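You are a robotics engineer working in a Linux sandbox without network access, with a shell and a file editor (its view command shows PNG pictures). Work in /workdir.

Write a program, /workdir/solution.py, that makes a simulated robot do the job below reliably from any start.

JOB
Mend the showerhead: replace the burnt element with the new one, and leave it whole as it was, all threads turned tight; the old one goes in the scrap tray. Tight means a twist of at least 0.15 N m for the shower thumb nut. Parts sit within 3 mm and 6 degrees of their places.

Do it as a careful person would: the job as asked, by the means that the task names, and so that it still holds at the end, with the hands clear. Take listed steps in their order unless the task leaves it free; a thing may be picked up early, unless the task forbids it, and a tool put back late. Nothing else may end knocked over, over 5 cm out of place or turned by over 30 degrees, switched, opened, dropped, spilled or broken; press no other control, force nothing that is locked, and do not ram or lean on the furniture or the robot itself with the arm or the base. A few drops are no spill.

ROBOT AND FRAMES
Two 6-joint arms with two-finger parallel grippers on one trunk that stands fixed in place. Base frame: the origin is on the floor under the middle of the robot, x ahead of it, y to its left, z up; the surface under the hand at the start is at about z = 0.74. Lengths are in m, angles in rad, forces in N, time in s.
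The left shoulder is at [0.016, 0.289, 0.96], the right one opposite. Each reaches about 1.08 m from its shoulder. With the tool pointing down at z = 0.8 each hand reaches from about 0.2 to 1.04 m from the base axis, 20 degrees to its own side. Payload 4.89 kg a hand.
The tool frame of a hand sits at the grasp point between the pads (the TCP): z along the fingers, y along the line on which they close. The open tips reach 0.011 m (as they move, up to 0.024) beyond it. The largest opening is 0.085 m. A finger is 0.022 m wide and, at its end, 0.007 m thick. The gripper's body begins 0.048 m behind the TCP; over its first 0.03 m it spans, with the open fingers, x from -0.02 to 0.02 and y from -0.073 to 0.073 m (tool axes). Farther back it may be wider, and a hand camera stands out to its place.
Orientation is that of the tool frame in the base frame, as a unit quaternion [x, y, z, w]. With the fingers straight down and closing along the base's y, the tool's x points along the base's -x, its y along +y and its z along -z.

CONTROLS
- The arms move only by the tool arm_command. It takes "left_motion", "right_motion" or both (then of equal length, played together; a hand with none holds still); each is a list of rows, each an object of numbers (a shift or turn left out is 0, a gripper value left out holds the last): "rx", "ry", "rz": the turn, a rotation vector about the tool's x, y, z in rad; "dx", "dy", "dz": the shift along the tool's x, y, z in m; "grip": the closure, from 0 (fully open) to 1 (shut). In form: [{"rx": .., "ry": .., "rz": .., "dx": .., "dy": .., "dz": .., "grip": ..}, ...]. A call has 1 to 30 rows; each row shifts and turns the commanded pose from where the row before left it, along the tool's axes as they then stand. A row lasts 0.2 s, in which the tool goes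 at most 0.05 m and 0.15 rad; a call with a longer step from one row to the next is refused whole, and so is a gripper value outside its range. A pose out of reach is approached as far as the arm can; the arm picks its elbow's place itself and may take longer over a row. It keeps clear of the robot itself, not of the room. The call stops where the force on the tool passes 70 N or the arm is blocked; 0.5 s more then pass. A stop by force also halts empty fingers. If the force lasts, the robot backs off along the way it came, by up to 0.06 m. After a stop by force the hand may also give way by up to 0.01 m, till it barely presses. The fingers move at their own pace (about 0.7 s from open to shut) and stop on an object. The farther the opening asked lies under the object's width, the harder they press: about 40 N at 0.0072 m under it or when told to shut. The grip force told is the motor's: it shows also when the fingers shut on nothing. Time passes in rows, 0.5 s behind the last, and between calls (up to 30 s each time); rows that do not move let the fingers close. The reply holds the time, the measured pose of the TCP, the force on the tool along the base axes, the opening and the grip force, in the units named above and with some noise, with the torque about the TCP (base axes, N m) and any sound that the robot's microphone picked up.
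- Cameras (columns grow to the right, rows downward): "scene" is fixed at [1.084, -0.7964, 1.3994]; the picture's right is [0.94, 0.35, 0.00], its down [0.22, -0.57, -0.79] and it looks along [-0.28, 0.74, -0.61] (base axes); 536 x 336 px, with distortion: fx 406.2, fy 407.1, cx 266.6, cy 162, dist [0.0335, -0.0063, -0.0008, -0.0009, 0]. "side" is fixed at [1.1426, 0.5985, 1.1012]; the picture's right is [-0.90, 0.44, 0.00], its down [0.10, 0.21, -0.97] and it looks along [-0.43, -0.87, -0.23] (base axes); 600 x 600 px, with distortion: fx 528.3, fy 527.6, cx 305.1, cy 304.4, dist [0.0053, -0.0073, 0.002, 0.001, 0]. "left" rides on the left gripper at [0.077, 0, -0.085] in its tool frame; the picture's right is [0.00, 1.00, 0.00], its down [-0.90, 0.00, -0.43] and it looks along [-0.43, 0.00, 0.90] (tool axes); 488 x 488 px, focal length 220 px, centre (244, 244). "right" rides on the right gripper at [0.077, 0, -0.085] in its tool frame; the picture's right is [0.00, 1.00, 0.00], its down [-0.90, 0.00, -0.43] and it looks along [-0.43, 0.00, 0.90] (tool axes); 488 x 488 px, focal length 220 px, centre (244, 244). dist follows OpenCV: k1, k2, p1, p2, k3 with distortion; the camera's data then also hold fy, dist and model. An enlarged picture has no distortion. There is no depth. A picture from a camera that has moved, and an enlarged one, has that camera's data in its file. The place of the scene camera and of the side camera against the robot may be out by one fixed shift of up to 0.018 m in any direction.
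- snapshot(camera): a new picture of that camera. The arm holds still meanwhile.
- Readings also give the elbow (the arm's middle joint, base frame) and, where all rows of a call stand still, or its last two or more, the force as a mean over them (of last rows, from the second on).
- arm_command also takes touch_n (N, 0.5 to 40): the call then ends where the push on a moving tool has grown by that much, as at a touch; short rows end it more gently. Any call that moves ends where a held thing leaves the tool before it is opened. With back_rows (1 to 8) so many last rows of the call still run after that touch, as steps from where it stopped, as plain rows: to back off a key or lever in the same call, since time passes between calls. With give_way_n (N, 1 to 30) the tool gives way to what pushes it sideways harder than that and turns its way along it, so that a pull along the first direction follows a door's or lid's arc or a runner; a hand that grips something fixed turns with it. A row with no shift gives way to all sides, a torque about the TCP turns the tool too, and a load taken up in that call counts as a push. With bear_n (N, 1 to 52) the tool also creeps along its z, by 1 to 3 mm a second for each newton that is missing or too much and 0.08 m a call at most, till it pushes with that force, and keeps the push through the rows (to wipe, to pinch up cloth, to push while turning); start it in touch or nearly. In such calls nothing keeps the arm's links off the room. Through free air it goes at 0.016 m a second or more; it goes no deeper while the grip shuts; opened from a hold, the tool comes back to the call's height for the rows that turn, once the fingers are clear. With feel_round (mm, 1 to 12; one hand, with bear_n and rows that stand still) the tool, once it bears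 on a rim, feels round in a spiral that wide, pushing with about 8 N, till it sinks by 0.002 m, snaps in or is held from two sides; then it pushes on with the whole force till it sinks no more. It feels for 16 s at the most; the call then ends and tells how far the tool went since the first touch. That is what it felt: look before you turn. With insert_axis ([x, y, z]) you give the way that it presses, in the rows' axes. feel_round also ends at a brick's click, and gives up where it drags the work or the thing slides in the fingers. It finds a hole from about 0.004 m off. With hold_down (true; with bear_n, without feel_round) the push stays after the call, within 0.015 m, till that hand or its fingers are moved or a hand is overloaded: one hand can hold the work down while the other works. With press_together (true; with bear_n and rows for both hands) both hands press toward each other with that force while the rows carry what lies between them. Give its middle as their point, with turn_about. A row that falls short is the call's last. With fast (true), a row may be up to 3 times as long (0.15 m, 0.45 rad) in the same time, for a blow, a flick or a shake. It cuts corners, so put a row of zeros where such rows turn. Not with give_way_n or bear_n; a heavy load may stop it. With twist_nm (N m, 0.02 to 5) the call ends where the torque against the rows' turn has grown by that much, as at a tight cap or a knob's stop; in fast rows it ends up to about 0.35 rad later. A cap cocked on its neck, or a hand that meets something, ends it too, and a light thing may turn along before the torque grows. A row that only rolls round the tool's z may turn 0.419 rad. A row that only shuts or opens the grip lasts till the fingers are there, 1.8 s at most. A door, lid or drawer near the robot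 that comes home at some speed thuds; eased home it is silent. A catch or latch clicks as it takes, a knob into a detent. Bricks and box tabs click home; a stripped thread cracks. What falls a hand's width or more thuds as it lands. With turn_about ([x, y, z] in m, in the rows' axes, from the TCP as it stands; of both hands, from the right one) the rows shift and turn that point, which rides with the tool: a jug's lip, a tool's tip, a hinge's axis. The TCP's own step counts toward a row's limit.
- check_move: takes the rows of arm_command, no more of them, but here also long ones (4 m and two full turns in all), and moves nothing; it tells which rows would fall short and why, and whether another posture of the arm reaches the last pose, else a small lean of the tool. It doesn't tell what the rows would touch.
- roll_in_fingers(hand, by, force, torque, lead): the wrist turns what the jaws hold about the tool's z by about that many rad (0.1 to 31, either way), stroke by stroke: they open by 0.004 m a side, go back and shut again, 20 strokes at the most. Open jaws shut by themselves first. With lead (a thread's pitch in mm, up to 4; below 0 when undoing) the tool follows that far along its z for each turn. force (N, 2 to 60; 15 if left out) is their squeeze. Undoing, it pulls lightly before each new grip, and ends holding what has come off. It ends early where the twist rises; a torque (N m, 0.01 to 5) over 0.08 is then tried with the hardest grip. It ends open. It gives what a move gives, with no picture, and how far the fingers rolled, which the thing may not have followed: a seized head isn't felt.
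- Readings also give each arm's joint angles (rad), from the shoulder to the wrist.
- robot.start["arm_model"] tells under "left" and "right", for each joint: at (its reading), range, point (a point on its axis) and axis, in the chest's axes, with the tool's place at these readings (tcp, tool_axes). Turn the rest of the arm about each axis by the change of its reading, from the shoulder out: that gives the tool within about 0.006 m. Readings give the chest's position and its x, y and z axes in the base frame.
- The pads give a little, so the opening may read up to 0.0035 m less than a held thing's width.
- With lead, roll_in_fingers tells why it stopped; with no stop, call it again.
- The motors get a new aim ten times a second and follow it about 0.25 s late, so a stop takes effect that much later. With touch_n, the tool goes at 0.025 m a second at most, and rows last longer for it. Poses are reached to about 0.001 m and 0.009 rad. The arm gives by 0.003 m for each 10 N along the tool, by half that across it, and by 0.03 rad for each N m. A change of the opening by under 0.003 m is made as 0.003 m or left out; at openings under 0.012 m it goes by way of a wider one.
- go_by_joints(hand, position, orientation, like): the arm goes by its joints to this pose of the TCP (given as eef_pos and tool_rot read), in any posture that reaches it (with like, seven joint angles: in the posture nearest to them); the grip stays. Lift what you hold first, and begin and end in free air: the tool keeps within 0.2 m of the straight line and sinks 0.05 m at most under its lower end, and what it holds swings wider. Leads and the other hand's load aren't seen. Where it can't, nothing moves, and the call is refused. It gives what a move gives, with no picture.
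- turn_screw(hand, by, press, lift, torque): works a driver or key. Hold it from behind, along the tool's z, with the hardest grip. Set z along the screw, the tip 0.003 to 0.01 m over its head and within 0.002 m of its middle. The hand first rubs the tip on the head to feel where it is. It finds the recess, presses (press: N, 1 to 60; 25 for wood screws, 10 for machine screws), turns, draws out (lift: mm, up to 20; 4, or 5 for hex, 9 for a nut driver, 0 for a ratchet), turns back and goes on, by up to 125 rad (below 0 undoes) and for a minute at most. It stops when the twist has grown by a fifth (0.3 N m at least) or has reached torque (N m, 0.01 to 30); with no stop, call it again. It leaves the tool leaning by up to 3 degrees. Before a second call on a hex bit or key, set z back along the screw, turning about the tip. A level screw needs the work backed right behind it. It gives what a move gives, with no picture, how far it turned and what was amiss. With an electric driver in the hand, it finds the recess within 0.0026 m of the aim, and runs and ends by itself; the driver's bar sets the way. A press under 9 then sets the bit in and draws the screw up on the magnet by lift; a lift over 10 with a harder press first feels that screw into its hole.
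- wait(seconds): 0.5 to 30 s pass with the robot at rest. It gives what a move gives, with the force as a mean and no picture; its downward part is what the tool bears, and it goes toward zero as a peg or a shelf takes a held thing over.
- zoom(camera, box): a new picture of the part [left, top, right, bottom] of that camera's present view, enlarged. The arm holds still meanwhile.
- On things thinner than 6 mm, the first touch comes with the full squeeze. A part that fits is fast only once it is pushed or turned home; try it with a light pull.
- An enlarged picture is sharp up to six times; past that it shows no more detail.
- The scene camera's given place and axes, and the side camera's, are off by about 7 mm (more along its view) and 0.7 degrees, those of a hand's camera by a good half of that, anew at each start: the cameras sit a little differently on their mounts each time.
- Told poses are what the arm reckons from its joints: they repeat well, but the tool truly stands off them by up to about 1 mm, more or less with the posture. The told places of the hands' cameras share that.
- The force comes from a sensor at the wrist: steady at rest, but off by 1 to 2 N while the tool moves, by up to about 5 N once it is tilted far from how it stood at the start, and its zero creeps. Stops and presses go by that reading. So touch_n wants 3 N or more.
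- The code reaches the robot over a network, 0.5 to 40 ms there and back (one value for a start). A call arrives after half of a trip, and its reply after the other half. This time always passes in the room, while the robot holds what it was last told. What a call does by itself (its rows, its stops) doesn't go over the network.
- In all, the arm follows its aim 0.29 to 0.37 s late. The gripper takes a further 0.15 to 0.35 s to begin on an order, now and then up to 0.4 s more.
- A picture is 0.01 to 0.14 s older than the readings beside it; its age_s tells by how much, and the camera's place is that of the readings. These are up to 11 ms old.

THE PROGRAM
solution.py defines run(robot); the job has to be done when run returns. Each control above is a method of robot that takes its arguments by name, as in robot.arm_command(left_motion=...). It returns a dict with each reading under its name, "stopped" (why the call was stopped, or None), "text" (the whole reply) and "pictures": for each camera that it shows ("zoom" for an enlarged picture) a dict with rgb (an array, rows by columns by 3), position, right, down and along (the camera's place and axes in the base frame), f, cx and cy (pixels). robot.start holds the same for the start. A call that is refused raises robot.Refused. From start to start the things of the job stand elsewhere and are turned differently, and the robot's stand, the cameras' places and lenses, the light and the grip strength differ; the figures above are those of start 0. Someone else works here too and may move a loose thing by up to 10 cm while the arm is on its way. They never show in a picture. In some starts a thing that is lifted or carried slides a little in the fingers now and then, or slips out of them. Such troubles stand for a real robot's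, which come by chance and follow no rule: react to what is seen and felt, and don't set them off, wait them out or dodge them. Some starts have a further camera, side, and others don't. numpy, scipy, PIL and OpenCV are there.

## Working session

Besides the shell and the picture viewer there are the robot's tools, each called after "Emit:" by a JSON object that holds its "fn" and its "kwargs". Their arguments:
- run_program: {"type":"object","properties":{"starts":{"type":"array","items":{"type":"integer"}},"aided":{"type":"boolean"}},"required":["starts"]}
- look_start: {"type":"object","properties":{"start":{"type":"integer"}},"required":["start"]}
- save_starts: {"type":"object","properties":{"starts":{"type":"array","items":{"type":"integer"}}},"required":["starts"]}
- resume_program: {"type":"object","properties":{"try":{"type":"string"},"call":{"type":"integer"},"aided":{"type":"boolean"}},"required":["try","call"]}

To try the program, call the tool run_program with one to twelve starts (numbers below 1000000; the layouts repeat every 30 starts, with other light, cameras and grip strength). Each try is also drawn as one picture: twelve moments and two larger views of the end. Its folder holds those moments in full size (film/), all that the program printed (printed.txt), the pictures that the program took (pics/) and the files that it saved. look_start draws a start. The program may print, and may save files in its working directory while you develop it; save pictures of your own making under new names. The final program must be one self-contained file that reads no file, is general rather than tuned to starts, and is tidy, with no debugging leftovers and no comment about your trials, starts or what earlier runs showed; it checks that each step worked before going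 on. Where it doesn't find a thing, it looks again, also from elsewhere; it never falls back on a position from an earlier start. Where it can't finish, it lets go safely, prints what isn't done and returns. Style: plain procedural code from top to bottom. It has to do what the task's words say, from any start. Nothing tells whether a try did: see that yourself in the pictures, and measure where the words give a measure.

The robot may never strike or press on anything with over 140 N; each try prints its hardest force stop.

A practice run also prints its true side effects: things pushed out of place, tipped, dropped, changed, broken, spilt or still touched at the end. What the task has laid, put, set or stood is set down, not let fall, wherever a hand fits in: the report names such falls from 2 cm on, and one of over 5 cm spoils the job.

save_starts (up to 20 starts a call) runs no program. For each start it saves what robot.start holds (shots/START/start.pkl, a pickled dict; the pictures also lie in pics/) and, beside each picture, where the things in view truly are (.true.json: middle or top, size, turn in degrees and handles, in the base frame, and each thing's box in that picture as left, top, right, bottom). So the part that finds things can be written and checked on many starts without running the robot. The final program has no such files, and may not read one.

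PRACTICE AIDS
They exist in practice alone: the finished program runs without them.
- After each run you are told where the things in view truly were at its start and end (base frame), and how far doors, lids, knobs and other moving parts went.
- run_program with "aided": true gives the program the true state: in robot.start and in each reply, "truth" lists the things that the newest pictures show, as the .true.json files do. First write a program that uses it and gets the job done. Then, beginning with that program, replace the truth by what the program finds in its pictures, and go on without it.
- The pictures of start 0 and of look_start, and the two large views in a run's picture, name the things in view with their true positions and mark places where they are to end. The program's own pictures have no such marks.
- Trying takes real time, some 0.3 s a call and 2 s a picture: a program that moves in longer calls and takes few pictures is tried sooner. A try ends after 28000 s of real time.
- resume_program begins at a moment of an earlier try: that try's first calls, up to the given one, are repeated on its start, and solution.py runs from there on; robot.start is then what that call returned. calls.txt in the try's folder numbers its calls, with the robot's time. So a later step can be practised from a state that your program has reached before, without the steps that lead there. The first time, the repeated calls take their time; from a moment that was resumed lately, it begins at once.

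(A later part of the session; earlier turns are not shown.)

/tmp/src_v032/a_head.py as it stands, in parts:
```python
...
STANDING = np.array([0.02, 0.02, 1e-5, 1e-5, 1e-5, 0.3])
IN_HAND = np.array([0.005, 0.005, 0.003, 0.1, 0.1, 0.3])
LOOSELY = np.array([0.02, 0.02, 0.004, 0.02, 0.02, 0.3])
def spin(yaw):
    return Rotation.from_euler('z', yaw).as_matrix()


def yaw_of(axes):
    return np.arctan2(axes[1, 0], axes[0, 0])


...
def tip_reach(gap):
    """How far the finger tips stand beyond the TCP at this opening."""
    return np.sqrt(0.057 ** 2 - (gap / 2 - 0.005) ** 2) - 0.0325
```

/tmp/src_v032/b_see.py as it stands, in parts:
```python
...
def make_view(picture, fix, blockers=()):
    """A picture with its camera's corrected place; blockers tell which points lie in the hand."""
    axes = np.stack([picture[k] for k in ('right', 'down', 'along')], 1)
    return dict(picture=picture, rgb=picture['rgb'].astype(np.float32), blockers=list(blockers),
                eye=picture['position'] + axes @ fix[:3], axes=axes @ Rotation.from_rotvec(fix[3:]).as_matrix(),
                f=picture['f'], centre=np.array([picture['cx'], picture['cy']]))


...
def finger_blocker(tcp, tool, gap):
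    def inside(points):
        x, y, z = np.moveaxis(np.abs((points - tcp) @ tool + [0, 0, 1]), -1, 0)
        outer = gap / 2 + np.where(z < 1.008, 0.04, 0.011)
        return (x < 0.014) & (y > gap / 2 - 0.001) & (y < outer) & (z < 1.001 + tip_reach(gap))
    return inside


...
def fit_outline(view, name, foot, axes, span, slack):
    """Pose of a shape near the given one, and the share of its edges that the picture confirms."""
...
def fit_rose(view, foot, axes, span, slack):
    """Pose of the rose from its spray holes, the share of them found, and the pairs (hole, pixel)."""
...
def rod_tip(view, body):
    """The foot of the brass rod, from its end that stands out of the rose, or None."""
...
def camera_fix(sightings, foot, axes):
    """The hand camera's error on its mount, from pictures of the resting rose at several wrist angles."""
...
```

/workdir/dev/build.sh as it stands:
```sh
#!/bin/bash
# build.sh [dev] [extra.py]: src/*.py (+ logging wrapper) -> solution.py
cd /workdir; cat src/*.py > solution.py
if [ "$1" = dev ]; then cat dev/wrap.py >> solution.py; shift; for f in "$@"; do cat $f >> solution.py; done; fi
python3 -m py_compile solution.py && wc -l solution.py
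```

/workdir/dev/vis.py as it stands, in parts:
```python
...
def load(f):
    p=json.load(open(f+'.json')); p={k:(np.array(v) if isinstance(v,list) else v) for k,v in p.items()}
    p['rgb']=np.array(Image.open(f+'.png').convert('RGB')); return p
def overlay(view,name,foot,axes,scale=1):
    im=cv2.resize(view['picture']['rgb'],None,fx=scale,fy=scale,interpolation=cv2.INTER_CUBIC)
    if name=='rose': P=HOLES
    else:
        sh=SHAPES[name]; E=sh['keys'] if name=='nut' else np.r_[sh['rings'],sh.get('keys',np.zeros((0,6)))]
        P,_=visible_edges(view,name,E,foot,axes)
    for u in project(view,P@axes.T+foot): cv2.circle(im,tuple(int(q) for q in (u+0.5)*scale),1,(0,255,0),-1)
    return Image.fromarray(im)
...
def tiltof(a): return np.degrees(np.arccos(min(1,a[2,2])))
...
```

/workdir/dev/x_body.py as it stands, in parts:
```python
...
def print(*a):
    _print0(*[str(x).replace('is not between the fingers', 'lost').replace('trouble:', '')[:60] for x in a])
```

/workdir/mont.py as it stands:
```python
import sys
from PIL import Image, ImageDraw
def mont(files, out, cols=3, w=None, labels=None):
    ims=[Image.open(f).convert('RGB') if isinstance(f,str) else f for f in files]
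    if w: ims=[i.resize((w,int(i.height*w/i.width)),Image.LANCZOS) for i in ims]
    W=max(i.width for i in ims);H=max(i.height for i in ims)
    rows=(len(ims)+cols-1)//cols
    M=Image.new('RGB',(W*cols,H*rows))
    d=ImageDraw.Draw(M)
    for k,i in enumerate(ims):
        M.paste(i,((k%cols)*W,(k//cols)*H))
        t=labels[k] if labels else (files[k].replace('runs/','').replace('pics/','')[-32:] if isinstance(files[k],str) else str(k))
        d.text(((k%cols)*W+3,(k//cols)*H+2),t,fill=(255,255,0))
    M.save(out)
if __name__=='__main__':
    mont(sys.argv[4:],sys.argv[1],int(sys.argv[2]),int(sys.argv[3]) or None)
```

Emit:
{"fn": "run_program", "kwargs": {"starts": [285,28,284,22,23,272,271,277], "aided": true}}

```text
start 285: the program ran to its end; ended at 374 s after 303 calls; force stops 0; side effects: none; picture: runs/034_start285/film.png
truly, at the start (base frame, m): showerhead body middle [0.826, -0.236, 0.802], turned 97.0 degrees; new element middle [0.686, -0.395, 0.764], turned 79.0 degrees; spray rose middle [0.83, -0.273, 0.814], turned 97.0 degrees; red sealing washer middle [0.83, -0.273, 0.848], turned 97.0 degrees; shower thumb nut middle [0.83, -0.273, 0.859], turned 97.0 degrees; shower scrap top [0.691, 0.089, 0.752], turned 90.0 degrees; scrap tray middle [0.691, 0.089, 0.759], turned 90.0 degrees; showerhead leaflet middle [0.503, -0.2, 0.873], turned 90.0 degrees
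truly, at the end (base frame, m): showerhead body middle [0.832, -0.236, 0.802], turned 93.0 degrees; new element middle [0.686, -0.395, 0.764], turned 79.0 degrees; spray rose middle [0.834, -0.273, 0.814], turned 93.0 degrees; red sealing washer middle [0.834, -0.273, 0.848], turned 92.0 degrees; shower thumb nut middle [0.834, -0.273, 0.859], turned 180.0 degrees; shower scrap top [0.691, 0.089, 0.752], turned 90.0 degrees; repair board middle [0.777, -0.201, 0.744], turned 90.0 degrees; showerhead leaflet middle [0.503, -0.2, 0.873], turned 90.0 degrees; scrap tray middle [0.691, 0.089, 0.759], turned 90.0 degrees
start (0.0, 97.0) undo [9, 8, 9, 9, 9, 6, 6, 5, 7]
True (-22.0, 96.0) undo [22, 31, 24, 24, 21, 21, 19, 16, 15] f 23
True (-20.0, 96.0) undo [16, 15, 14, 21, 17, 15, 13, 12, 12] f 22
True (-20.0, 94.0) undo [21, 20, 21, 20, 17, 19, 16, 15, 13] f 23
True (-20.0, 92.0) undo [16, 23, 19, 24, 20, 17, 13, 13, 13] f 23
end at 373.6 calls 303

start 28: the program ran to its end; ended at 380 s after 292 calls; force stops 0; side effects: none; picture: runs/034_start28/film.png
truly, at the start (base frame, m): showerhead body middle [0.764, -0.181, 0.802], turned 72.0 degrees; new element middle [0.818, -0.344, 0.764], turned -130.0 degrees; spray rose middle [0.753, -0.216, 0.814], turned 72.0 degrees; red sealing washer middle [0.753, -0.216, 0.848], turned 72.0 degrees; shower thumb nut middle [0.753, -0.216, 0.859], turned 72.0 degrees; shower scrap top [0.742, 0.062, 0.752], turned 91.0 degrees; scrap tray middle [0.742, 0.062, 0.759], turned 91.0 degrees; showerhead leaflet middle [0.553, -0.2, 0.873], turned 90.0 degrees; red t-shirt middle [0.874, 0.357, 0.772], its own corners (two of the hem, then the upper outer ends) [[0.892, 0.366, 0.761], [0.871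, 0.372, 0.741], [0.855, 0.297, 0.741], [0.85, 0.462, 0.747]], the middle of its top edge [0.812, 0.361, 0.741], 19% lying open
truly, at the end (base frame, m): showerhead body middle [0.767, -0.181, 0.802], turned 71.0 degrees; new element middle [0.818, -0.344, 0.764], turned -130.0 degrees; spray rose middle [0.755, -0.216, 0.814], turned 71.0 degrees; red sealing washer middle [0.755, -0.216, 0.848], turned 70.0 degrees; shower thumb nut middle [0.755, -0.216, 0.859], turned 141.0 degrees; shower scrap top [0.743, 0.063, 0.752], turned 91.0 degrees; repair board middle [0.831, -0.227, 0.744], turned 91.0 degrees; showerhead leaflet middle [0.553, -0.2, 0.873], turned 90.0 degrees; scrap tray middle [0.743, 0.063, 0.759], turned 91.0 degrees
start (0.0, 72.0) undo [9, 10, 9, 7, 7, 7, 9, 6, 3]
True (-21.0, 71.0) undo [20, 20, 14, 12, 14, 5, 8, 19, 18] f 28
True (-20.0, 71.0) undo [22, 20, 17, 14, 13, 11, 9, 15, 15] f 28
True (-22.0, 70.0) undo [14, 16, 13, 9, 9, 11, 16, 21, 28] f 28
True (-22.0, 69.0) undo [21, 17, 13, 11, 11, 20, 26, 21, 27] f 28
end at 379.6 calls 292

start 284: the program ran to its end; ended at 392 s after 316 calls; force stops 0; side effects: none; picture: runs/034_start284/film.png
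truly, at the start (base frame, m): showerhead body middle [0.851, -0.133, 0.802], turned 41.0 degrees; new element middle [0.708, -0.232, 0.764], turned -59.0 degrees; spray rose middle [0.823, -0.157, 0.814], turned 41.0 degrees; red sealing washer middle [0.823, -0.157, 0.848], turned 41.0 degrees; shower thumb nut middle [0.823, -0.157, 0.859], turned 41.0 degrees; shower scrap top [0.696, 0.126, 0.752], turned 91.0 degrees; scrap tray middle [0.696, 0.126, 0.759], turned 91.0 degrees; showerhead leaflet middle [0.503, -0.15, 0.873], turned 90.0 degrees
truly, at the end (base frame, m): showerhead body middle [0.854, -0.134, 0.802], turned 38.0 degrees; new element middle [0.709, -0.232, 0.764], turned -59.0 degrees; spray rose middle [0.825, -0.157, 0.814], turned 38.0 degrees; red sealing washer middle [0.825, -0.156, 0.848], turned 37.0 degrees; shower thumb nut middle [0.825, -0.157, 0.859], turned 127.0 degrees; shower scrap top [0.697, 0.127, 0.752], turned 91.0 degrees; repair board middle [0.788, -0.161, 0.744], turned 91.0 degrees; showerhead leaflet middle [0.503, -0.15, 0.873], turned 90.0 degrees; scrap tray middle [0.697, 0.127, 0.759], turned 91.0 degrees
start (0.0, 41.0) undo [9, 7, 9, 7, 7, 8, 6, 4, 5]
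True (-22.0, 41.0) undo [24, 20, 21, 20, 19, 17, 15, 12, 10] f 39
True (-22.0, 40.0) undo [27, 21, 19, 18, 17, 16, 14, 11, 11] f 40
True (-21.0, 39.0) undo [28, 23, 22, 20, 18, 14, 14, 11, 11] f 40
True (-21.0, 38.0) undo [26, 21, 20, 21, 14, 15, 14, 12, 12] f 40
end at 392.2 calls 316

start 22: the program ran to its end; ended at 367 s after 287 calls; force stops 0; side effects: none; picture: runs/034_start22/film.png
truly, at the start (base frame, m): showerhead body middle [0.818, -0.092, 0.802], turned 122.0 degrees; new element middle [0.718, -0.283, 0.764], turned -62.0 degrees; spray rose middle [0.837, -0.124, 0.814], turned 122.0 degrees; red sealing washer middle [0.837, -0.124, 0.848], turned 122.0 degrees; shower thumb nut middle [0.837, -0.124, 0.859], turned 122.0 degrees; shower scrap top [0.756, 0.09, 0.752], turned 89.0 degrees; showerhead leaflet middle [0.553, -0.2, 0.873], turned 90.0 degrees; scrap tray middle [0.756, 0.09, 0.759], turned 89.0 degrees; repair board middle [0.835, -0.201, 0.744], turned 89.0 degrees
truly, at the end (base frame, m): showerhead body middle [0.818, -0.093, 0.802], turned 124.0 degrees; new element middle [0.719, -0.283, 0.764], turned -62.0 degrees; spray rose middle [0.838, -0.124, 0.814], turned 124.0 degrees; red sealing washer middle [0.838, -0.124, 0.848], turned 124.0 degrees; shower thumb nut middle [0.838, -0.124, 0.859], turned -151.0 degrees; shower scrap top [0.756, 0.091, 0.752], turned 89.0 degrees; repair board middle [0.835, -0.201, 0.744], turned 89.0 degrees; scrap tray middle [0.756, 0.091, 0.759], turned 89.0 degrees; showerhead leaflet middle [0.553, -0.2, 0.873], turned 90.0 degrees
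start (0.0, 122.0) undo [10, 9, 8, 8, 6, 7, 4, 4, 6]
True (-20.0, 121.0) undo [22, 19, 19, 18, 14, 16, 13, 12, 10] f 33
True (-22.0, 121.0) undo [23, 19, 17, 17, 14, 12, 13, 13, 10] f 33
True (-26.0, 120.0) undo [20, 17, 20, 19, 18, 18, 18, 19, 19] f 34
True (-21.0, 122.0) undo [19, 19, 20, 20, 16, 17, 13, 15, 12] f 34
end at 366.9 calls 287

start 23: the program ran to its end; ended at 330 s after 280 calls; force stops 0; side effects: none; picture: runs/034_start23/film.png
truly, at the start (base frame, m): showerhead body middle [0.771, -0.208, 0.802], turned 53.0 degrees; new element middle [0.736, -0.417, 0.764], turned -151.0 degrees; spray rose middle [0.749, -0.238, 0.814], turned 53.0 degrees; red sealing washer middle [0.749, -0.238, 0.848], turned 53.0 degrees; shower thumb nut middle [0.749, -0.238, 0.859], turned 53.0 degrees; shower scrap top [0.738, 0.08, 0.752], turned 90.0 degrees; showerhead leaflet middle [0.553, -0.2, 0.873], turned 90.0 degrees
truly, at the end (base frame, m): showerhead body middle [0.773, -0.209, 0.802], turned 53.0 degrees; new element middle [0.737, -0.416, 0.764], turned -151.0 degrees; spray rose middle [0.751, -0.239, 0.814], turned 53.0 degrees; red sealing washer middle [0.751, -0.239, 0.848], turned 53.0 degrees; shower thumb nut middle [0.751, -0.239, 0.859], turned 139.0 degrees; shower scrap top [0.739, 0.081, 0.752], turned 90.0 degrees; repair board middle [0.825, -0.209, 0.744], turned 90.0 degrees; showerhead leaflet middle [0.553, -0.2, 0.873], turned 90.0 degrees; scrap tray middle [0.739, 0.081, 0.759], turned 90.0 degrees
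start (0.0, 53.0) undo [7, 7, 6, 4, 5, 3, 1, 3, 1]
True (-20.0, 52.0) undo [21, 21, 17, 20, 13, 15, 14, 10, 12] f 29
True (-25.0, 52.0) undo [20, 25, 21, 18, 17, 14, 16, 13, 13] f 28
True (-22.0, 52.0) undo [28, 28, 20, 19, 16, 16, 16, 14, 12] f 29
True (-22.0, 52.0) undo [26, 13, 11, 18, 15, 11, 12, 10, 10] f 29
end at 329.6 calls 280

start 272: the program ran to its end; ended at 375 s after 295 calls; force stops 0; side effects: none; picture: runs/034_start272/film.png
truly, at the start (base frame, m): showerhead body middle [0.769, -0.102, 0.802], turned 76.0 degrees; new element middle [0.745, -0.263, 0.764], turned 64.0 degrees; spray rose middle [0.76, -0.138, 0.814], turned 76.0 degrees; red sealing washer middle [0.76, -0.138, 0.848], turned 76.0 degrees; shower thumb nut middle [0.76, -0.138, 0.859], turned 76.0 degrees; shower scrap top [0.704, 0.242, 0.752], turned 90.0 degrees; showerhead leaflet middle [0.501, -0.075, 0.873], turned 91.0 degrees; scrap tray middle [0.704, 0.242, 0.759], turned 90.0 degrees; repair board middle [0.787, -0.049, 0.744], turned 90.0 degrees
truly, at the end (base frame, m): showerhead body middle [0.774, -0.102, 0.802], turned 73.0 degrees; new element middle [0.746, -0.262, 0.764], turned 64.0 degrees; spray rose middle [0.763, -0.138, 0.814], turned 73.0 degrees; red sealing washer middle [0.763, -0.138, 0.848], turned 73.0 degrees; shower thumb nut middle [0.763, -0.138, 0.859], turned 147.0 degrees; shower scrap top [0.705, 0.242, 0.752], turned 90.0 degrees; repair board middle [0.788, -0.048, 0.744], turned 90.0 degrees; showerhead leaflet middle [0.501, -0.075, 0.873], turned 91.0 degrees; scrap tray middle [0.705, 0.242, 0.759], turned 90.0 degrees
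start (0.0, 76.0) undo [10, 10, 6, 5, 6, 3, 5, 3, 2]
True (-22.0, 75.0) undo [16, 16, 15, 9, 9, 22, 20, 26, 28] f 26
True (-20.0, 75.0) undo [22, 17, 16, 12, 13, 9, 18, 23, 22] f 26
True (-22.0, 74.0) undo [12, 12, 10, 7, 11, 17, 22, 16, 25] f 26
True (-21.0, 72.0) undo [14, 12, 10, 6, 19, 24, 25, 23, 24] f 26
end at 375.2 calls 295

start 271: the program ran to its end; ended at 366 s after 292 calls; force stops 0; side effects: none; picture: runs/034_start271/film.png
truly, at the start (base frame, m): showerhead body middle [0.867, -0.155, 0.802], turned 110.0 degrees; new element middle [0.647, -0.348, 0.764], turned -20.0 degrees; spray rose middle [0.88, -0.19, 0.814], turned 110.0 degrees; red sealing washer middle [0.88, -0.19, 0.848], turned 110.0 degrees; shower thumb nut middle [0.88, -0.19, 0.859], turned 110.0 degrees; shower scrap top [0.695, 0.154, 0.752], turned 89.0 degrees; scrap tray middle [0.695, 0.154, 0.759], turned 89.0 degrees; showerhead leaflet middle [0.503, -0.15, 0.873], turned 90.0 degrees; red t-shirt middle [0.824, 0.407, 0.772], its own corners (two of the hem, then the upper outer ends) [[0.842, 0.416, 0.761], [0.821, 0.422, 0.741], [0.805, 0.347, 0.741], [0.8, 0.512, 0.747]], the middle of its top edge [0.762, 0.411, 0.741], 19% lying open; repair board middle [0.776, -0.137, 0.744], turned 89.0 degrees
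truly, at the end (base frame, m): showerhead body middle [0.87, -0.155, 0.802], turned 109.0 degrees; new element middle [0.648, -0.348, 0.764], turned -20.0 degrees; spray rose middle [0.882, -0.19, 0.814], turned 109.0 degrees; red sealing washer middle [0.882, -0.19, 0.848], turned 109.0 degrees; shower thumb nut middle [0.882, -0.19, 0.859], turned -164.0 degrees; shower scrap top [0.695, 0.154, 0.752], turned 89.0 degrees; repair board middle [0.776, -0.137, 0.744], turned 89.0 degrees; showerhead leaflet middle [0.503, -0.15, 0.873], turned 90.0 degrees; scrap tray middle [0.695, 0.154, 0.759], turned 89.0 degrees
start (0.0, 110.0) undo [10, 8, 8, 7, 6, 6, 5, 5, 4]
True (-20.0, 109.0) undo [18, 20, 19, 20, 22, 18, 17, 21, 20] f 29
True (-23.0, 108.0) undo [19, 23, 24, 22, 22, 24, 21, 21, 19] f 28
True (-18.0, 108.0) undo [20, 17, 13, 13, 12, 13, 9, 10, 9] f 28
True (-20.0, 108.0) undo [21, 21, 19, 20, 15, 16, 14, 11, 10] f 29
end at 365.6 calls 292

start 277: the program ran to its end; ended at 355 s after 279 calls; force stops 0; side effects: none; picture: runs/034_start277/film.png
truly, at the start (base frame, m): showerhead body middle [0.803, -0.143, 0.802], turned 107.0 degrees; new element middle [0.864, -0.402, 0.764], turned -154.0 degrees; spray rose middle [0.814, -0.178, 0.814], turned 107.0 degrees; red sealing washer middle [0.814, -0.178, 0.848], turned 107.0 degrees; shower thumb nut middle [0.814, -0.178, 0.859], turned 107.0 degrees; shower scrap top [0.739, 0.099, 0.752], turned 91.0 degrees; showerhead leaflet middle [0.553, -0.2, 0.873], turned 90.0 degrees; scrap tray middle [0.739, 0.099, 0.759], turned 91.0 degrees
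truly, at the end (base frame, m): showerhead body middle [0.805, -0.144, 0.802], turned 107.0 degrees; new element middle [0.864, -0.403, 0.764], turned -154.0 degrees; spray rose middle [0.815, -0.179, 0.814], turned 107.0 degrees; red sealing washer middle [0.815, -0.18, 0.848], turned 106.0 degrees; shower thumb nut middle [0.815, -0.179, 0.859], turned -166.0 degrees; shower scrap top [0.739, 0.099, 0.752], turned 91.0 degrees; repair board middle [0.829, -0.19, 0.744], turned 91.0 degrees; showerhead leaflet middle [0.553, -0.2, 0.873], turned 90.0 degrees; scrap tray middle [0.739, 0.099, 0.759], turned 91.0 degrees
start (0.0, 107.0) undo [7, 5, 6, 6, 7, 4, 4, 3, 6]
True (-18.0, 106.0) undo [21, 20, 21, 15, 13, 12, 13, 11, 9] f 42
True (-20.0, 107.0) undo [22, 21, 18, 18, 16, 14, 15, 14, 12] f 43
True (-23.0, 107.0) undo [22, 21, 23, 27, 24, 24, 24, 20, 18] f 43
True (-21.0, 106.0) undo [25, 21, 17, 17, 17, 16, 14, 13, 13] f 43
end at 355.3 calls 279
```

```bash
cd /workdir && dev/build.sh && cmp solution.py /tmp/solution_v032.py && echo same; awk '$2>380 && $2<600' runs/033_start283/calls.txt | awk '{printf "%s:%s:%s ",$1,$2,substr($4,1,3)} END{print ""}'; ls runs/033_start283/pics | tr '\n' ' '
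```

```text
1468 solution.py
same
269:380.7:go_ 270:380.7:zoo 271:389.3:arm 272:390.7:arm 273:391.8:arm 274:393.1:arm 275:394.3:arm 276:395.2:arm 277:396.0:go_ 278:396.0:zoo 279:396.3:zoo 280:398.4:arm 281:401.4:arm 282:402.3:go_ 283:402.3:sna 284:405.4:arm 285:406.3:go_ 286:406.3:zoo 287:407.3:arm 288:410.4:arm 289:411.2:go_ 290:411.2:sna 291:414.3:arm 292:415.2:go_ 293:415.2:zoo 294:417.0:arm 295:417.8:go_ 296:419.1:arm 297:420.5:arm 298:422.4:arm 299:424.9:arm 300:426.9:arm 301:427.8:go_ 302:427.8:zoo 303:428.3:zoo 304:429.8:arm 305:430.6:go_ 306:430.7:zoo 307:437.8:arm 308:439.1:arm 309:440.2:arm 310:441.7:arm 311:442.9:arm 312:443.8:go_ 313:443.8:zoo 314:444.0:zoo 315:445.3:arm 316:448.4:arm 317:449.2:go_ 318:449.2:sna 319:452.4:arm 320:453.2:go_ 321:453.2:zoo 322:454.2:arm 323:457.2:arm 324:458.1:go_ 325:458.1:sna 326:461.2:arm 327:462.1:go_ 328:462.1:zoo 329:464.1:arm 330:464.9:go_ 331:466.4:arm 332:467.4:arm 333:469.5:arm 334:471.9:arm 335:473.6:arm 336:474.4:go_ 337:474.5:zoo 338:475.0:zoo 339:476.2:arm 340:477.1:go_ 341:477.1:zoo 342:480.9:arm 343:482.0:arm 344:483.1:arm 345:484.5:arm 346:485.6:arm 347:486.6:arm 348:488.2:arm 349:489.3:arm 350:490.3:arm 351:491.6:arm 352:492.8:arm 353:493.8:arm 354:495.2:arm 355:496.3:arm 356:497.4:arm 357:498.8:arm 358:499.9:arm 359:500.9:arm 360:502.3:arm 361:503.4:arm 362:504.4:arm 363:505.3:arm 364:506.8:arm 365:507.6:go_ 366:508.9:arm 367:511.2:arm 368:512.3:arm 369:513.5:arm 370:515.0:arm 371:516.2:arm 372:519.3:arm 373:520.1:go_ 374:520.1:sna 375:523.4:arm 376:524.2:go_ 377:524.2:zoo 378:525.2:arm 379:528.3:arm 380:529.1:go_ 381:529.1:sna 382:532.2:arm 383:533.1:go_ 384:533.1:zoo 385:535.1:arm 386:536.0:go_ 387:537.5:arm 388:538.7:arm 389:540.8:arm 390:543.2:arm 391:544.9:arm 392:545.7:go_ 393:545.7:zoo 394:546.2:zoo 395:547.5:arm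 396:548.4:go_ 397:548.4:zoo 398:552.3:arm 399:553.4:arm 400:554.4:arm 401:557.6:arm 402:558.8:arm 403:560.3:arm 404:561.3:arm 405:562.2:go_ 406:562.2:zoo 407:562.5:zoo 408:564.1:arm 409:567.1:arm 410:568.0:go_ 411:568.0:sna 412:571.1:arm 413:571.9:go_ 414:572.0:zoo 415:572.9:arm 416:576.0:arm 417:576.8:go_ 418:576.8:sna 419:580.0:arm 420:580.8:go_ 421:580.8:zoo 422:582.6:arm 423:583.5:go_ 424:584.5:arm 425:585.8:arm 426:587.9:arm 427:590.3:arm 428:592.5:arm 429:594.2:go_ 430:594.2:zoo 431:594.3:zoo 432:595.7:arm 433:596.6:go_ 434:596.6:zoo 
000_left.json 000_left.png 000_right.json 000_right.png 000_scene.json 000_scene.png 000_side.json 000_side.png 006_right.json 006_right.png 010_zoom.json 010_zoom.png 021_zoom.json 021_zoom.png 024_zoom.json 024_zoom.png 028_zoom.json 028_zoom.png 031_zoom.json 031_zoom.png 036_right.json 036_right.png 041_right.json 041_right.png 045_right.json 045_right.png 049_right.json 049_right.png 052_zoom.json 052_zoom.png 056_zoom.json 056_zoom.png 059_zoom.json 059_zoom.png 064_right.json 064_right.png 068_zoom.json 068_zoom.png 069_zoom.json 069_zoom.png 120_zoom.json 120_zoom.png 124_right.json 124_right.png 128_zoom.json 128_zoom.png 129_zoom.json 129_zoom.png 146_zoom.json 146_zoom.png 150_right.json 150_right.png 154_zoom.json 154_zoom.png 158_right.json 158_right.png 161_zoom.json 161_zoom.png 162_zoom.json 162_zoom.png 179_zoom.json 179_zoom.png 183_right.json 183_right.png 187_zoom.json 187_zoom.png 191_right.json 191_right.png 194_zoom.json 194_zoom.png 195_zoom.json 195_zoom.png 212_zoom.json 212_zoom.png 216_right.json 216_right.png 219_zoom.json 219_zoom.png 224_right.json 224_right.png 227_zoom.json 227_zoom.png 228_zoom.json 228_zoom.png 244_zoom.json 244_zoom.png 249_right.json 249_right.png 252_zoom.json 252_zoom.png 256_right.json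 256_right.png 260_zoom.json 260_zoom.png 261_zoom.json 261_zoom.png 278_zoom.json 278_zoom.png 282_right.json 282_right.png 285_zoom.json 285_zoom.png 290_right.json 290_right.png 293_zoom.json 293_zoom.png 303_zoom.json 303_zoom.png 304_zoom.json 304_zoom.png 308_zoom.json 308_zoom.png 316_zoom.json 316_zoom.png 317_zoom.json 317_zoom.png 322_right.json 322_right.png 325_zoom.json 325_zoom.png 329_right.json 329_right.png 332_zoom.json 332_zoom.png 342_zoom.json 342_zoom.png 343_zoom.json 343_zoom.png 346_zoom.json 346_zoom.png 353_zoom.json 353_zoom.png 354_zoom.json 354_zoom.png 359_right.json 359_right.png 362_zoom.json 362_zoom.png 366_right.json 366_right.png 369_zoom.json 369_zoom.png 379_zoom.json 379_zoom.png 380_zoom.json 380_zoom.png 383_zoom.json 383_zoom.png 417_right.json 417_right.png 421_zoom.json 421_zoom.png 425_right.json 425_right.png 428_zoom.json 428_zoom.png 437_zoom.json 437_zoom.png 438_zoom.json 438_zoom.png 441_zoom.json 441_zoom.png 451_zoom.json 451_zoom.png 452_zoom.json 452_zoom.png 456_right.json 456_right.png 459_zoom.json 459_zoom.png 463_right.json 463_right.png 466_zoom.json 466_zoom.png 476_zoom.json 476_zoom.png 477_zoom.json 477_zoom.png 480_zoom.json 480_zoom.png 487_zoom.json 487_zoom.png 488_zoom.json 488_zoom.png 489_zoom.json 489_zoom.png 494_right.json 494_right.png 497_zoom.json 497_zoom.png 506_zoom.json 506_zoom.png 507_zoom.json 507_zoom.png 515_zoom.json 515_zoom.png 516_zoom.json 516_zoom.png 520_right.json 520_right.png 524_zoom.json 524_zoom.png 533_zoom.json 533_zoom.png 534_zoom.json 534_zoom.png 535_zoom.json 535_zoom.png 539_zoom.json 539_zoom.png 541_zoom.json 541_zoom.png 553_zoom.json 553_zoom.png 610_zoom.json 610_zoom.png 611_zoom.json 611_zoom.png 620_right.json 620_right.png 623_zoom.json 623_zoom.png 633_right.json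 633_right.png 644_right.json 644_right.png 
```

```bash
cd /workdir && python3 - <<'E'
from PIL import Image, ImageDraw
ns=[369,379,380,383,421,428,437,438,441,451,452]
im=Image.new('RGB',(4*400,3*400))
for k,n in enumerate(ns):
    p=Image.open(f'runs/033_start283/pics/{n:03d}_zoom.png').convert('RGB').resize((400,400)); ImageDraw.Draw(p).text((5,5),str(n),fill=(255,255,0)); im.paste(p,(k%4*400,k//4*400))
im.save('m.png')
E
```

```text
(no output)
```

View /workdir/m.png

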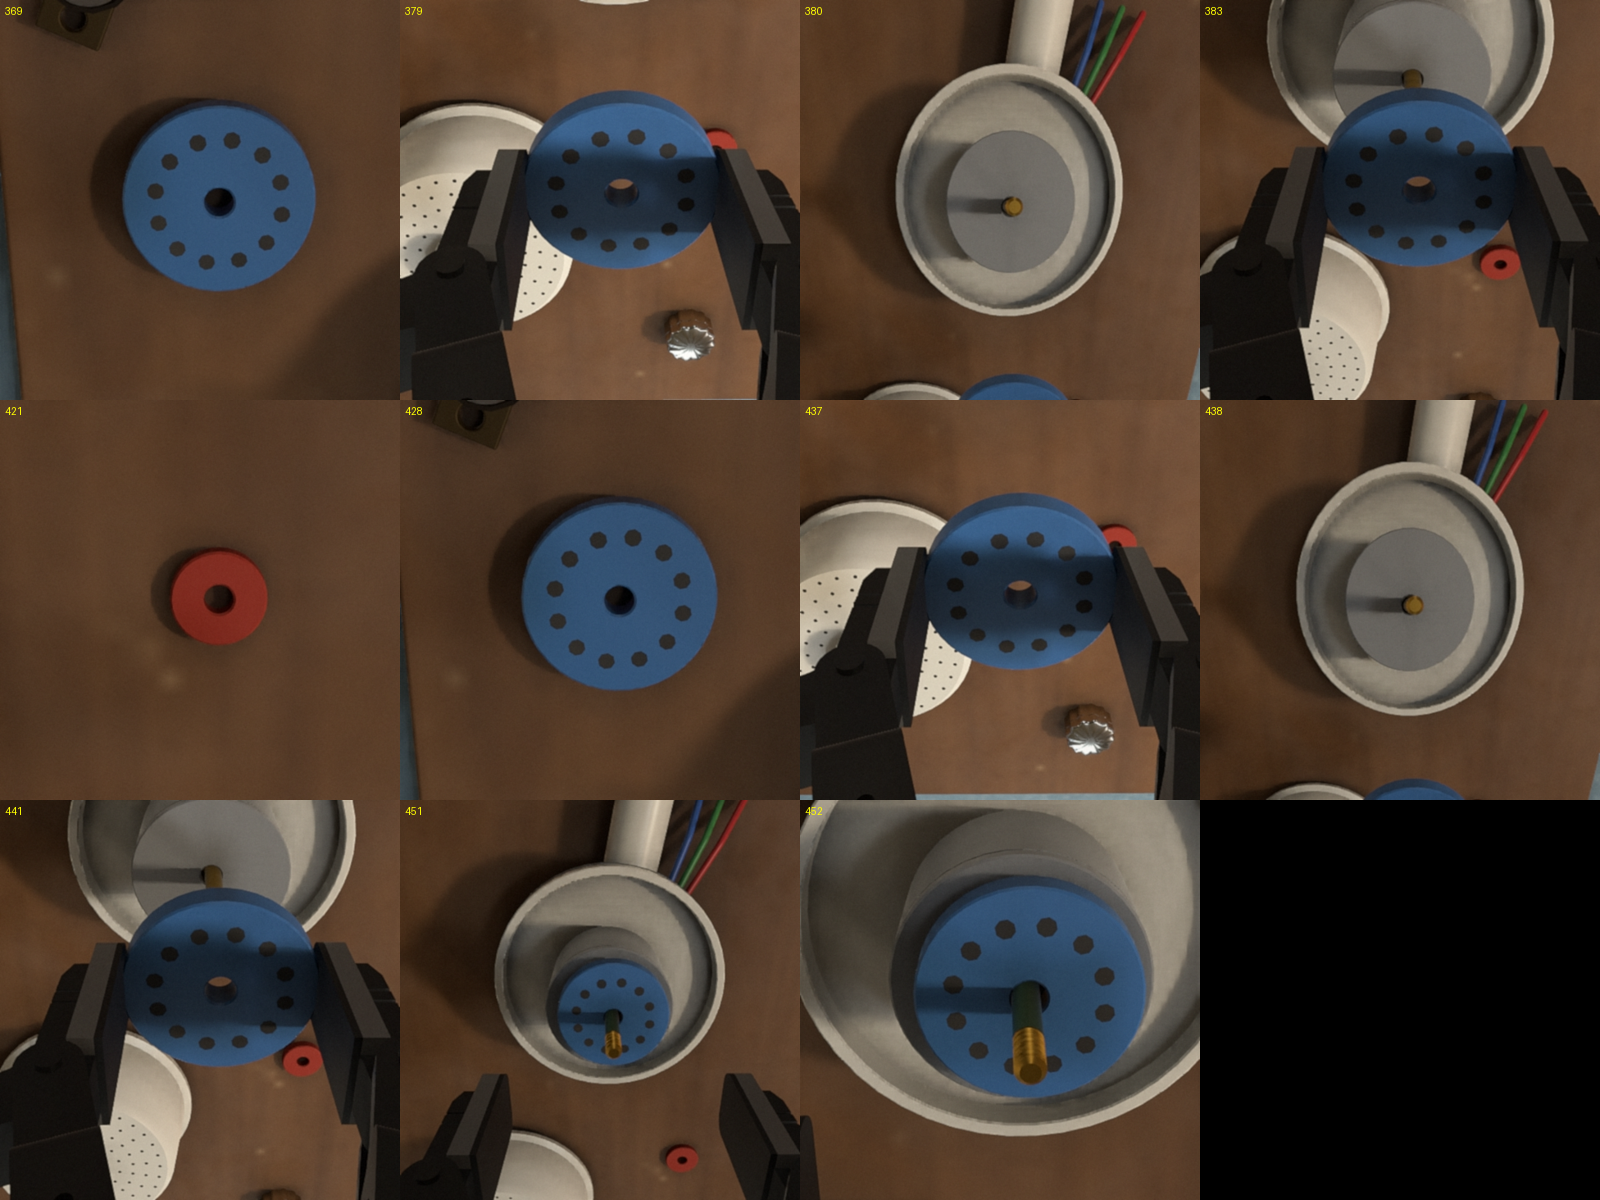

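```bash
cd /workdir && export PYTHONPATH=$PYTHONPATH:/workdir:/workdir/dev && cat > dev/t_283.py <<'E'
from vis import *
D='/workdir/runs/033_start283/pics/'
P=lambda n:load(D+'%03d_zoom'%n)
p0=load(D+'000_right'); ax0=np.stack([p0[k] for k in ('right','down','along')],1)
cam_axes=np.array([[0,1,0],[-.9,0,-.43],[-.43,0,.9]]).T; u,_,vt=np.linalg.svd(cam_axes); cam_axes=u@vt
foot=np.array([.855,-.224,.782]); axes=np.eye(3); S=[]
for n in (21,24,28,31):
    v=make_view(P(n),np.zeros(6)); _,turn,share,pairs=fit_rose(v,foot,axes,.02,LOOSELY); axes=spin(yaw_of(turn)); S.append((v['picture'],*pairs)); print(n,share)
fix,foot,miss=camera_fix(S,foot,axes); print(fix*1e3,foot*1e3,miss)
body=np.r_[foot[:2],.748]; ims=[]
for n in (304,316,343,353,380,438,451):
    v=make_view(P(n),fix); r=fit_outline(v,'body',body,np.eye(3),.012,STANDING); print(n,'body',r[0]*1e3,'%.2f'%r[2], rod_tip(v,r[0]))
    if n in(380,438): ims.append(overlay(v,'body',*r[:2]))
for n in (379,383,437,441):
    p=P(n); ax=np.stack([p[k] for k in ('right','down','along')],1); tool=ax@cam_axes.T; tcp=p['position']-tool@[.077,0,-.085]
    v=make_view(p,fix,[finger_blocker(tcp,tool,.047)])
    g=tcp+tool@[0,0,tip_reach(.047)+.0015]
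    r=fit_outline(v,'spreader',g,np.eye(3),.01,IN_HAND); print(n,'tcp',tcp*1e3,'foot',r[0]*1e3,'in hand',(r[0]-tcp)@tool*1e3,'tilt %.1f q %.2f'%(tiltof(r[1]),r[2]))
    ims.append(overlay(v,'spreader',*r[:2]))
W=Image.new('RGB',(1500,1000))
for k,i in enumerate(ims): W.paste(i.resize((500,500)),(k%3*500,k//3*500))
W.save('m.png')
E
python3 dev/t_283.py
```

```text
21 0.8645833333333334
24 0.8645833333333334
28 0.9791666666666666
31 0.8541666666666666
[ -5.4981   3.6506 -11.0073   2.9101   1.8302   4.0189] [ 855.5787 -224.6515  782.    ] 0.2979373308178554Traceback (most recent call last):
  File "/workdir/dev/t_283.py", line 12, in <module>
    v=make_view(P(n),fix); r=fit_outline(v,'body',body,np.eye(3),.012,STANDING); print(n,'body',r[0]*1e3,'%.2f'%r[2], rod_tip(v,r[0]))
                             ~~~~~~~~~~~^^^^^^^^^^^^^^^^^^^^^^^^^^^^^^^^^^^^^^^
  File "/workdir/src/b_see.py", line 150, in fit_outline
    for shift in best_shifts(view, name, shape['rings'], foot + lift * UP, axes, span, 3):
                 ~~~~~~~~~~~^^^^^^^^^^^^^^^^^^^^^^^^^^^^^^^^^^^^^^^^^^^^^^^^^^^^^^^^^^^^^
  File "/workdir/src/b_see.py", line 135, in best_shifts
    points, normals = visible_edges(view, name, edges, foot, axes)
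                      ~~~~~~~~~~~~~^^^^^^^^^^^^^^^^^^^^^^^^^^^^^^^
  File "/workdir/src/b_see.py", line 61, in visible_edges
    points, normals, seen = facing_edges(view, name, edges, foot, axes)
                            ~~~~~~~~~~~~^^^^^^^^^^^^^^^^^^^^^^^^^^^^^^^
  File "/workdir/src/b_see.py", line 57, in facing_edges
    return edges[facing, :3], normals[facing], framed[facing] & in_sight(view, points[facing], view['blockers'])
                                                                ~~~~~~~~^^^^^^^^^^^^^^^^^^^^^^^^^^^^^^^^^^^^^^^^
  File "/workdir/src/b_see.py", line 45, in in_sight
    return ~np.any([inside(sight) for inside in blockers], (0, 2))
            ~~~~~~^^^^^^^^^^^^^^^^^^^^^^^^^^^^^^^^^^^^^^^^^^^^^^^^
    return _wrapreduction_any_all(a, np.logical_or, 'any', axis, out,
                                  keepdims=keepdims, where=where)
    return ufunc.reduce(obj, axis, bool, out, **passkwargs)
           ~~~~~~~~~~~~^^^^^^^^^^^^^^^^^^^^^^^^^^^^^^^^^^^^
numpy.exceptions.AxisError: axis 2 is out of bounds for array of dimension 1
```

View /workdir/m.png

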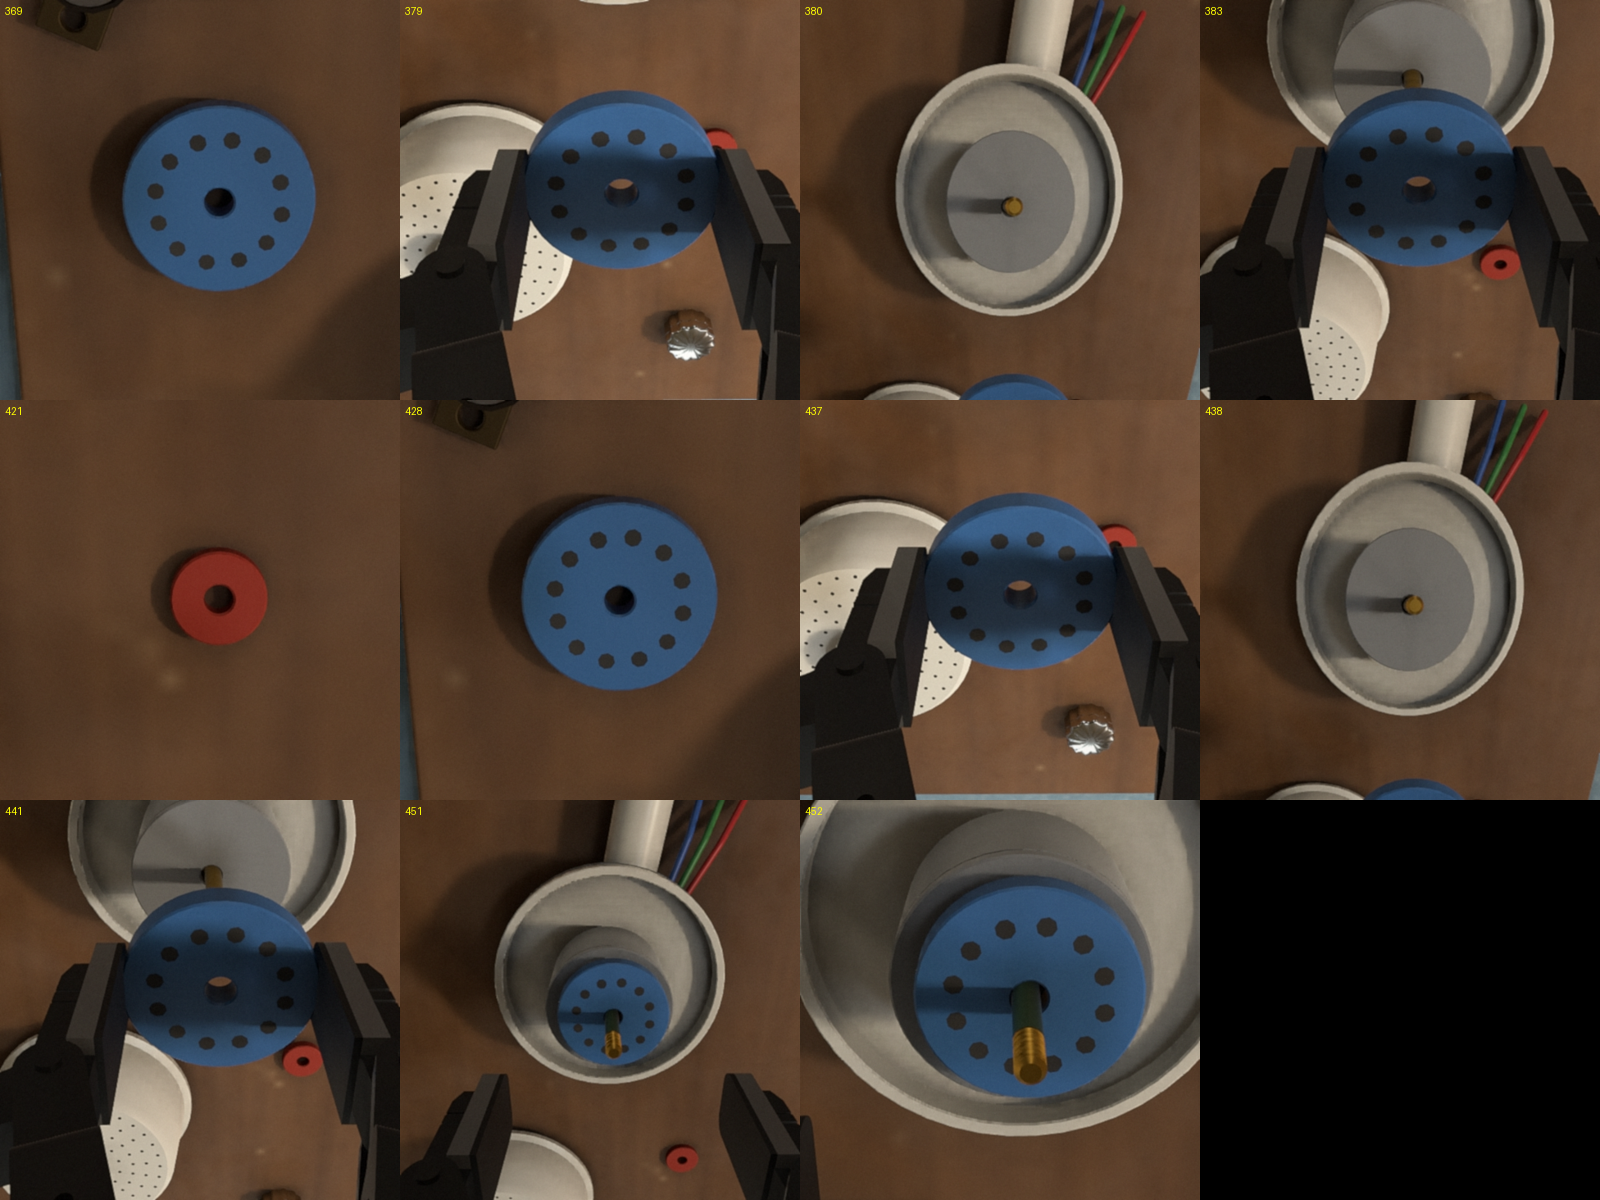

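```bash
cd /workdir && export PYTHONPATH=$PYTHONPATH:/workdir:/workdir/dev && sed -i 's/v=make_view(P(n),fix); r=fit_outline(v,.body./v=make_view(P(n),fix,[finger_blocker(np.zeros(3),np.eye(3),.05)]); r=fit_outline(v,"body"/' dev/t_283.py && python3 dev/t_283.py
```

```text
21 0.8645833333333334
24 0.8645833333333334
28 0.9791666666666666
31 0.8541666666666666
[ -5.4981   3.6506 -11.0073   2.9101   1.8302   4.0189] [ 855.5787 -224.6515  782.    ] 0.2979373308178554
304 body [ 855.9256 -224.7969  747.9998] 0.72 [ 0.8558 -0.2247  0.748 ]
316 body [ 855.9709 -225.0032  748.    ] 0.77 None
343 body [ 856.2298 -224.7788  747.9998] 0.73 [ 0.8559 -0.2247  0.748 ]
353 body [ 855.9628 -224.9429  748.0002] 0.77 None
380 body [ 856.0032 -224.7115  748.0001] 0.77 [ 0.8557 -0.2247  0.748 ]
438 body [ 856.0462 -224.1835  748.    ] 0.78 [ 0.8558 -0.2241  0.748 ]
451 body [ 855.8592 -224.4801  748.0002] 0.80 None
379 tcp [ 855.4918 -302.0986  901.8983] foot [ 855.7934 -302.1358  879.5142] in hand [-0.0662  0.344  22.3849] tilt 1.1 q 0.82
383 tcp [ 855.6446 -224.5766  901.3918] foot [ 855.8191 -224.6075  879.0902] in hand [-0.0633  0.2235 22.3006] tilt 1.3 q 0.80
437 tcp [ 855.514  -302.7351  901.6143] foot [ 855.748  -303.8323  879.5535] in hand [-1.036   0.3173 22.0628] tilt 1.2 q 0.86
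441 tcp [ 855.6568 -222.8131  901.6078] foot [ 855.8894 -223.7156  879.8707] in hand [-0.8462  0.3122 21.7365] tilt 0.9 q 0.81
```

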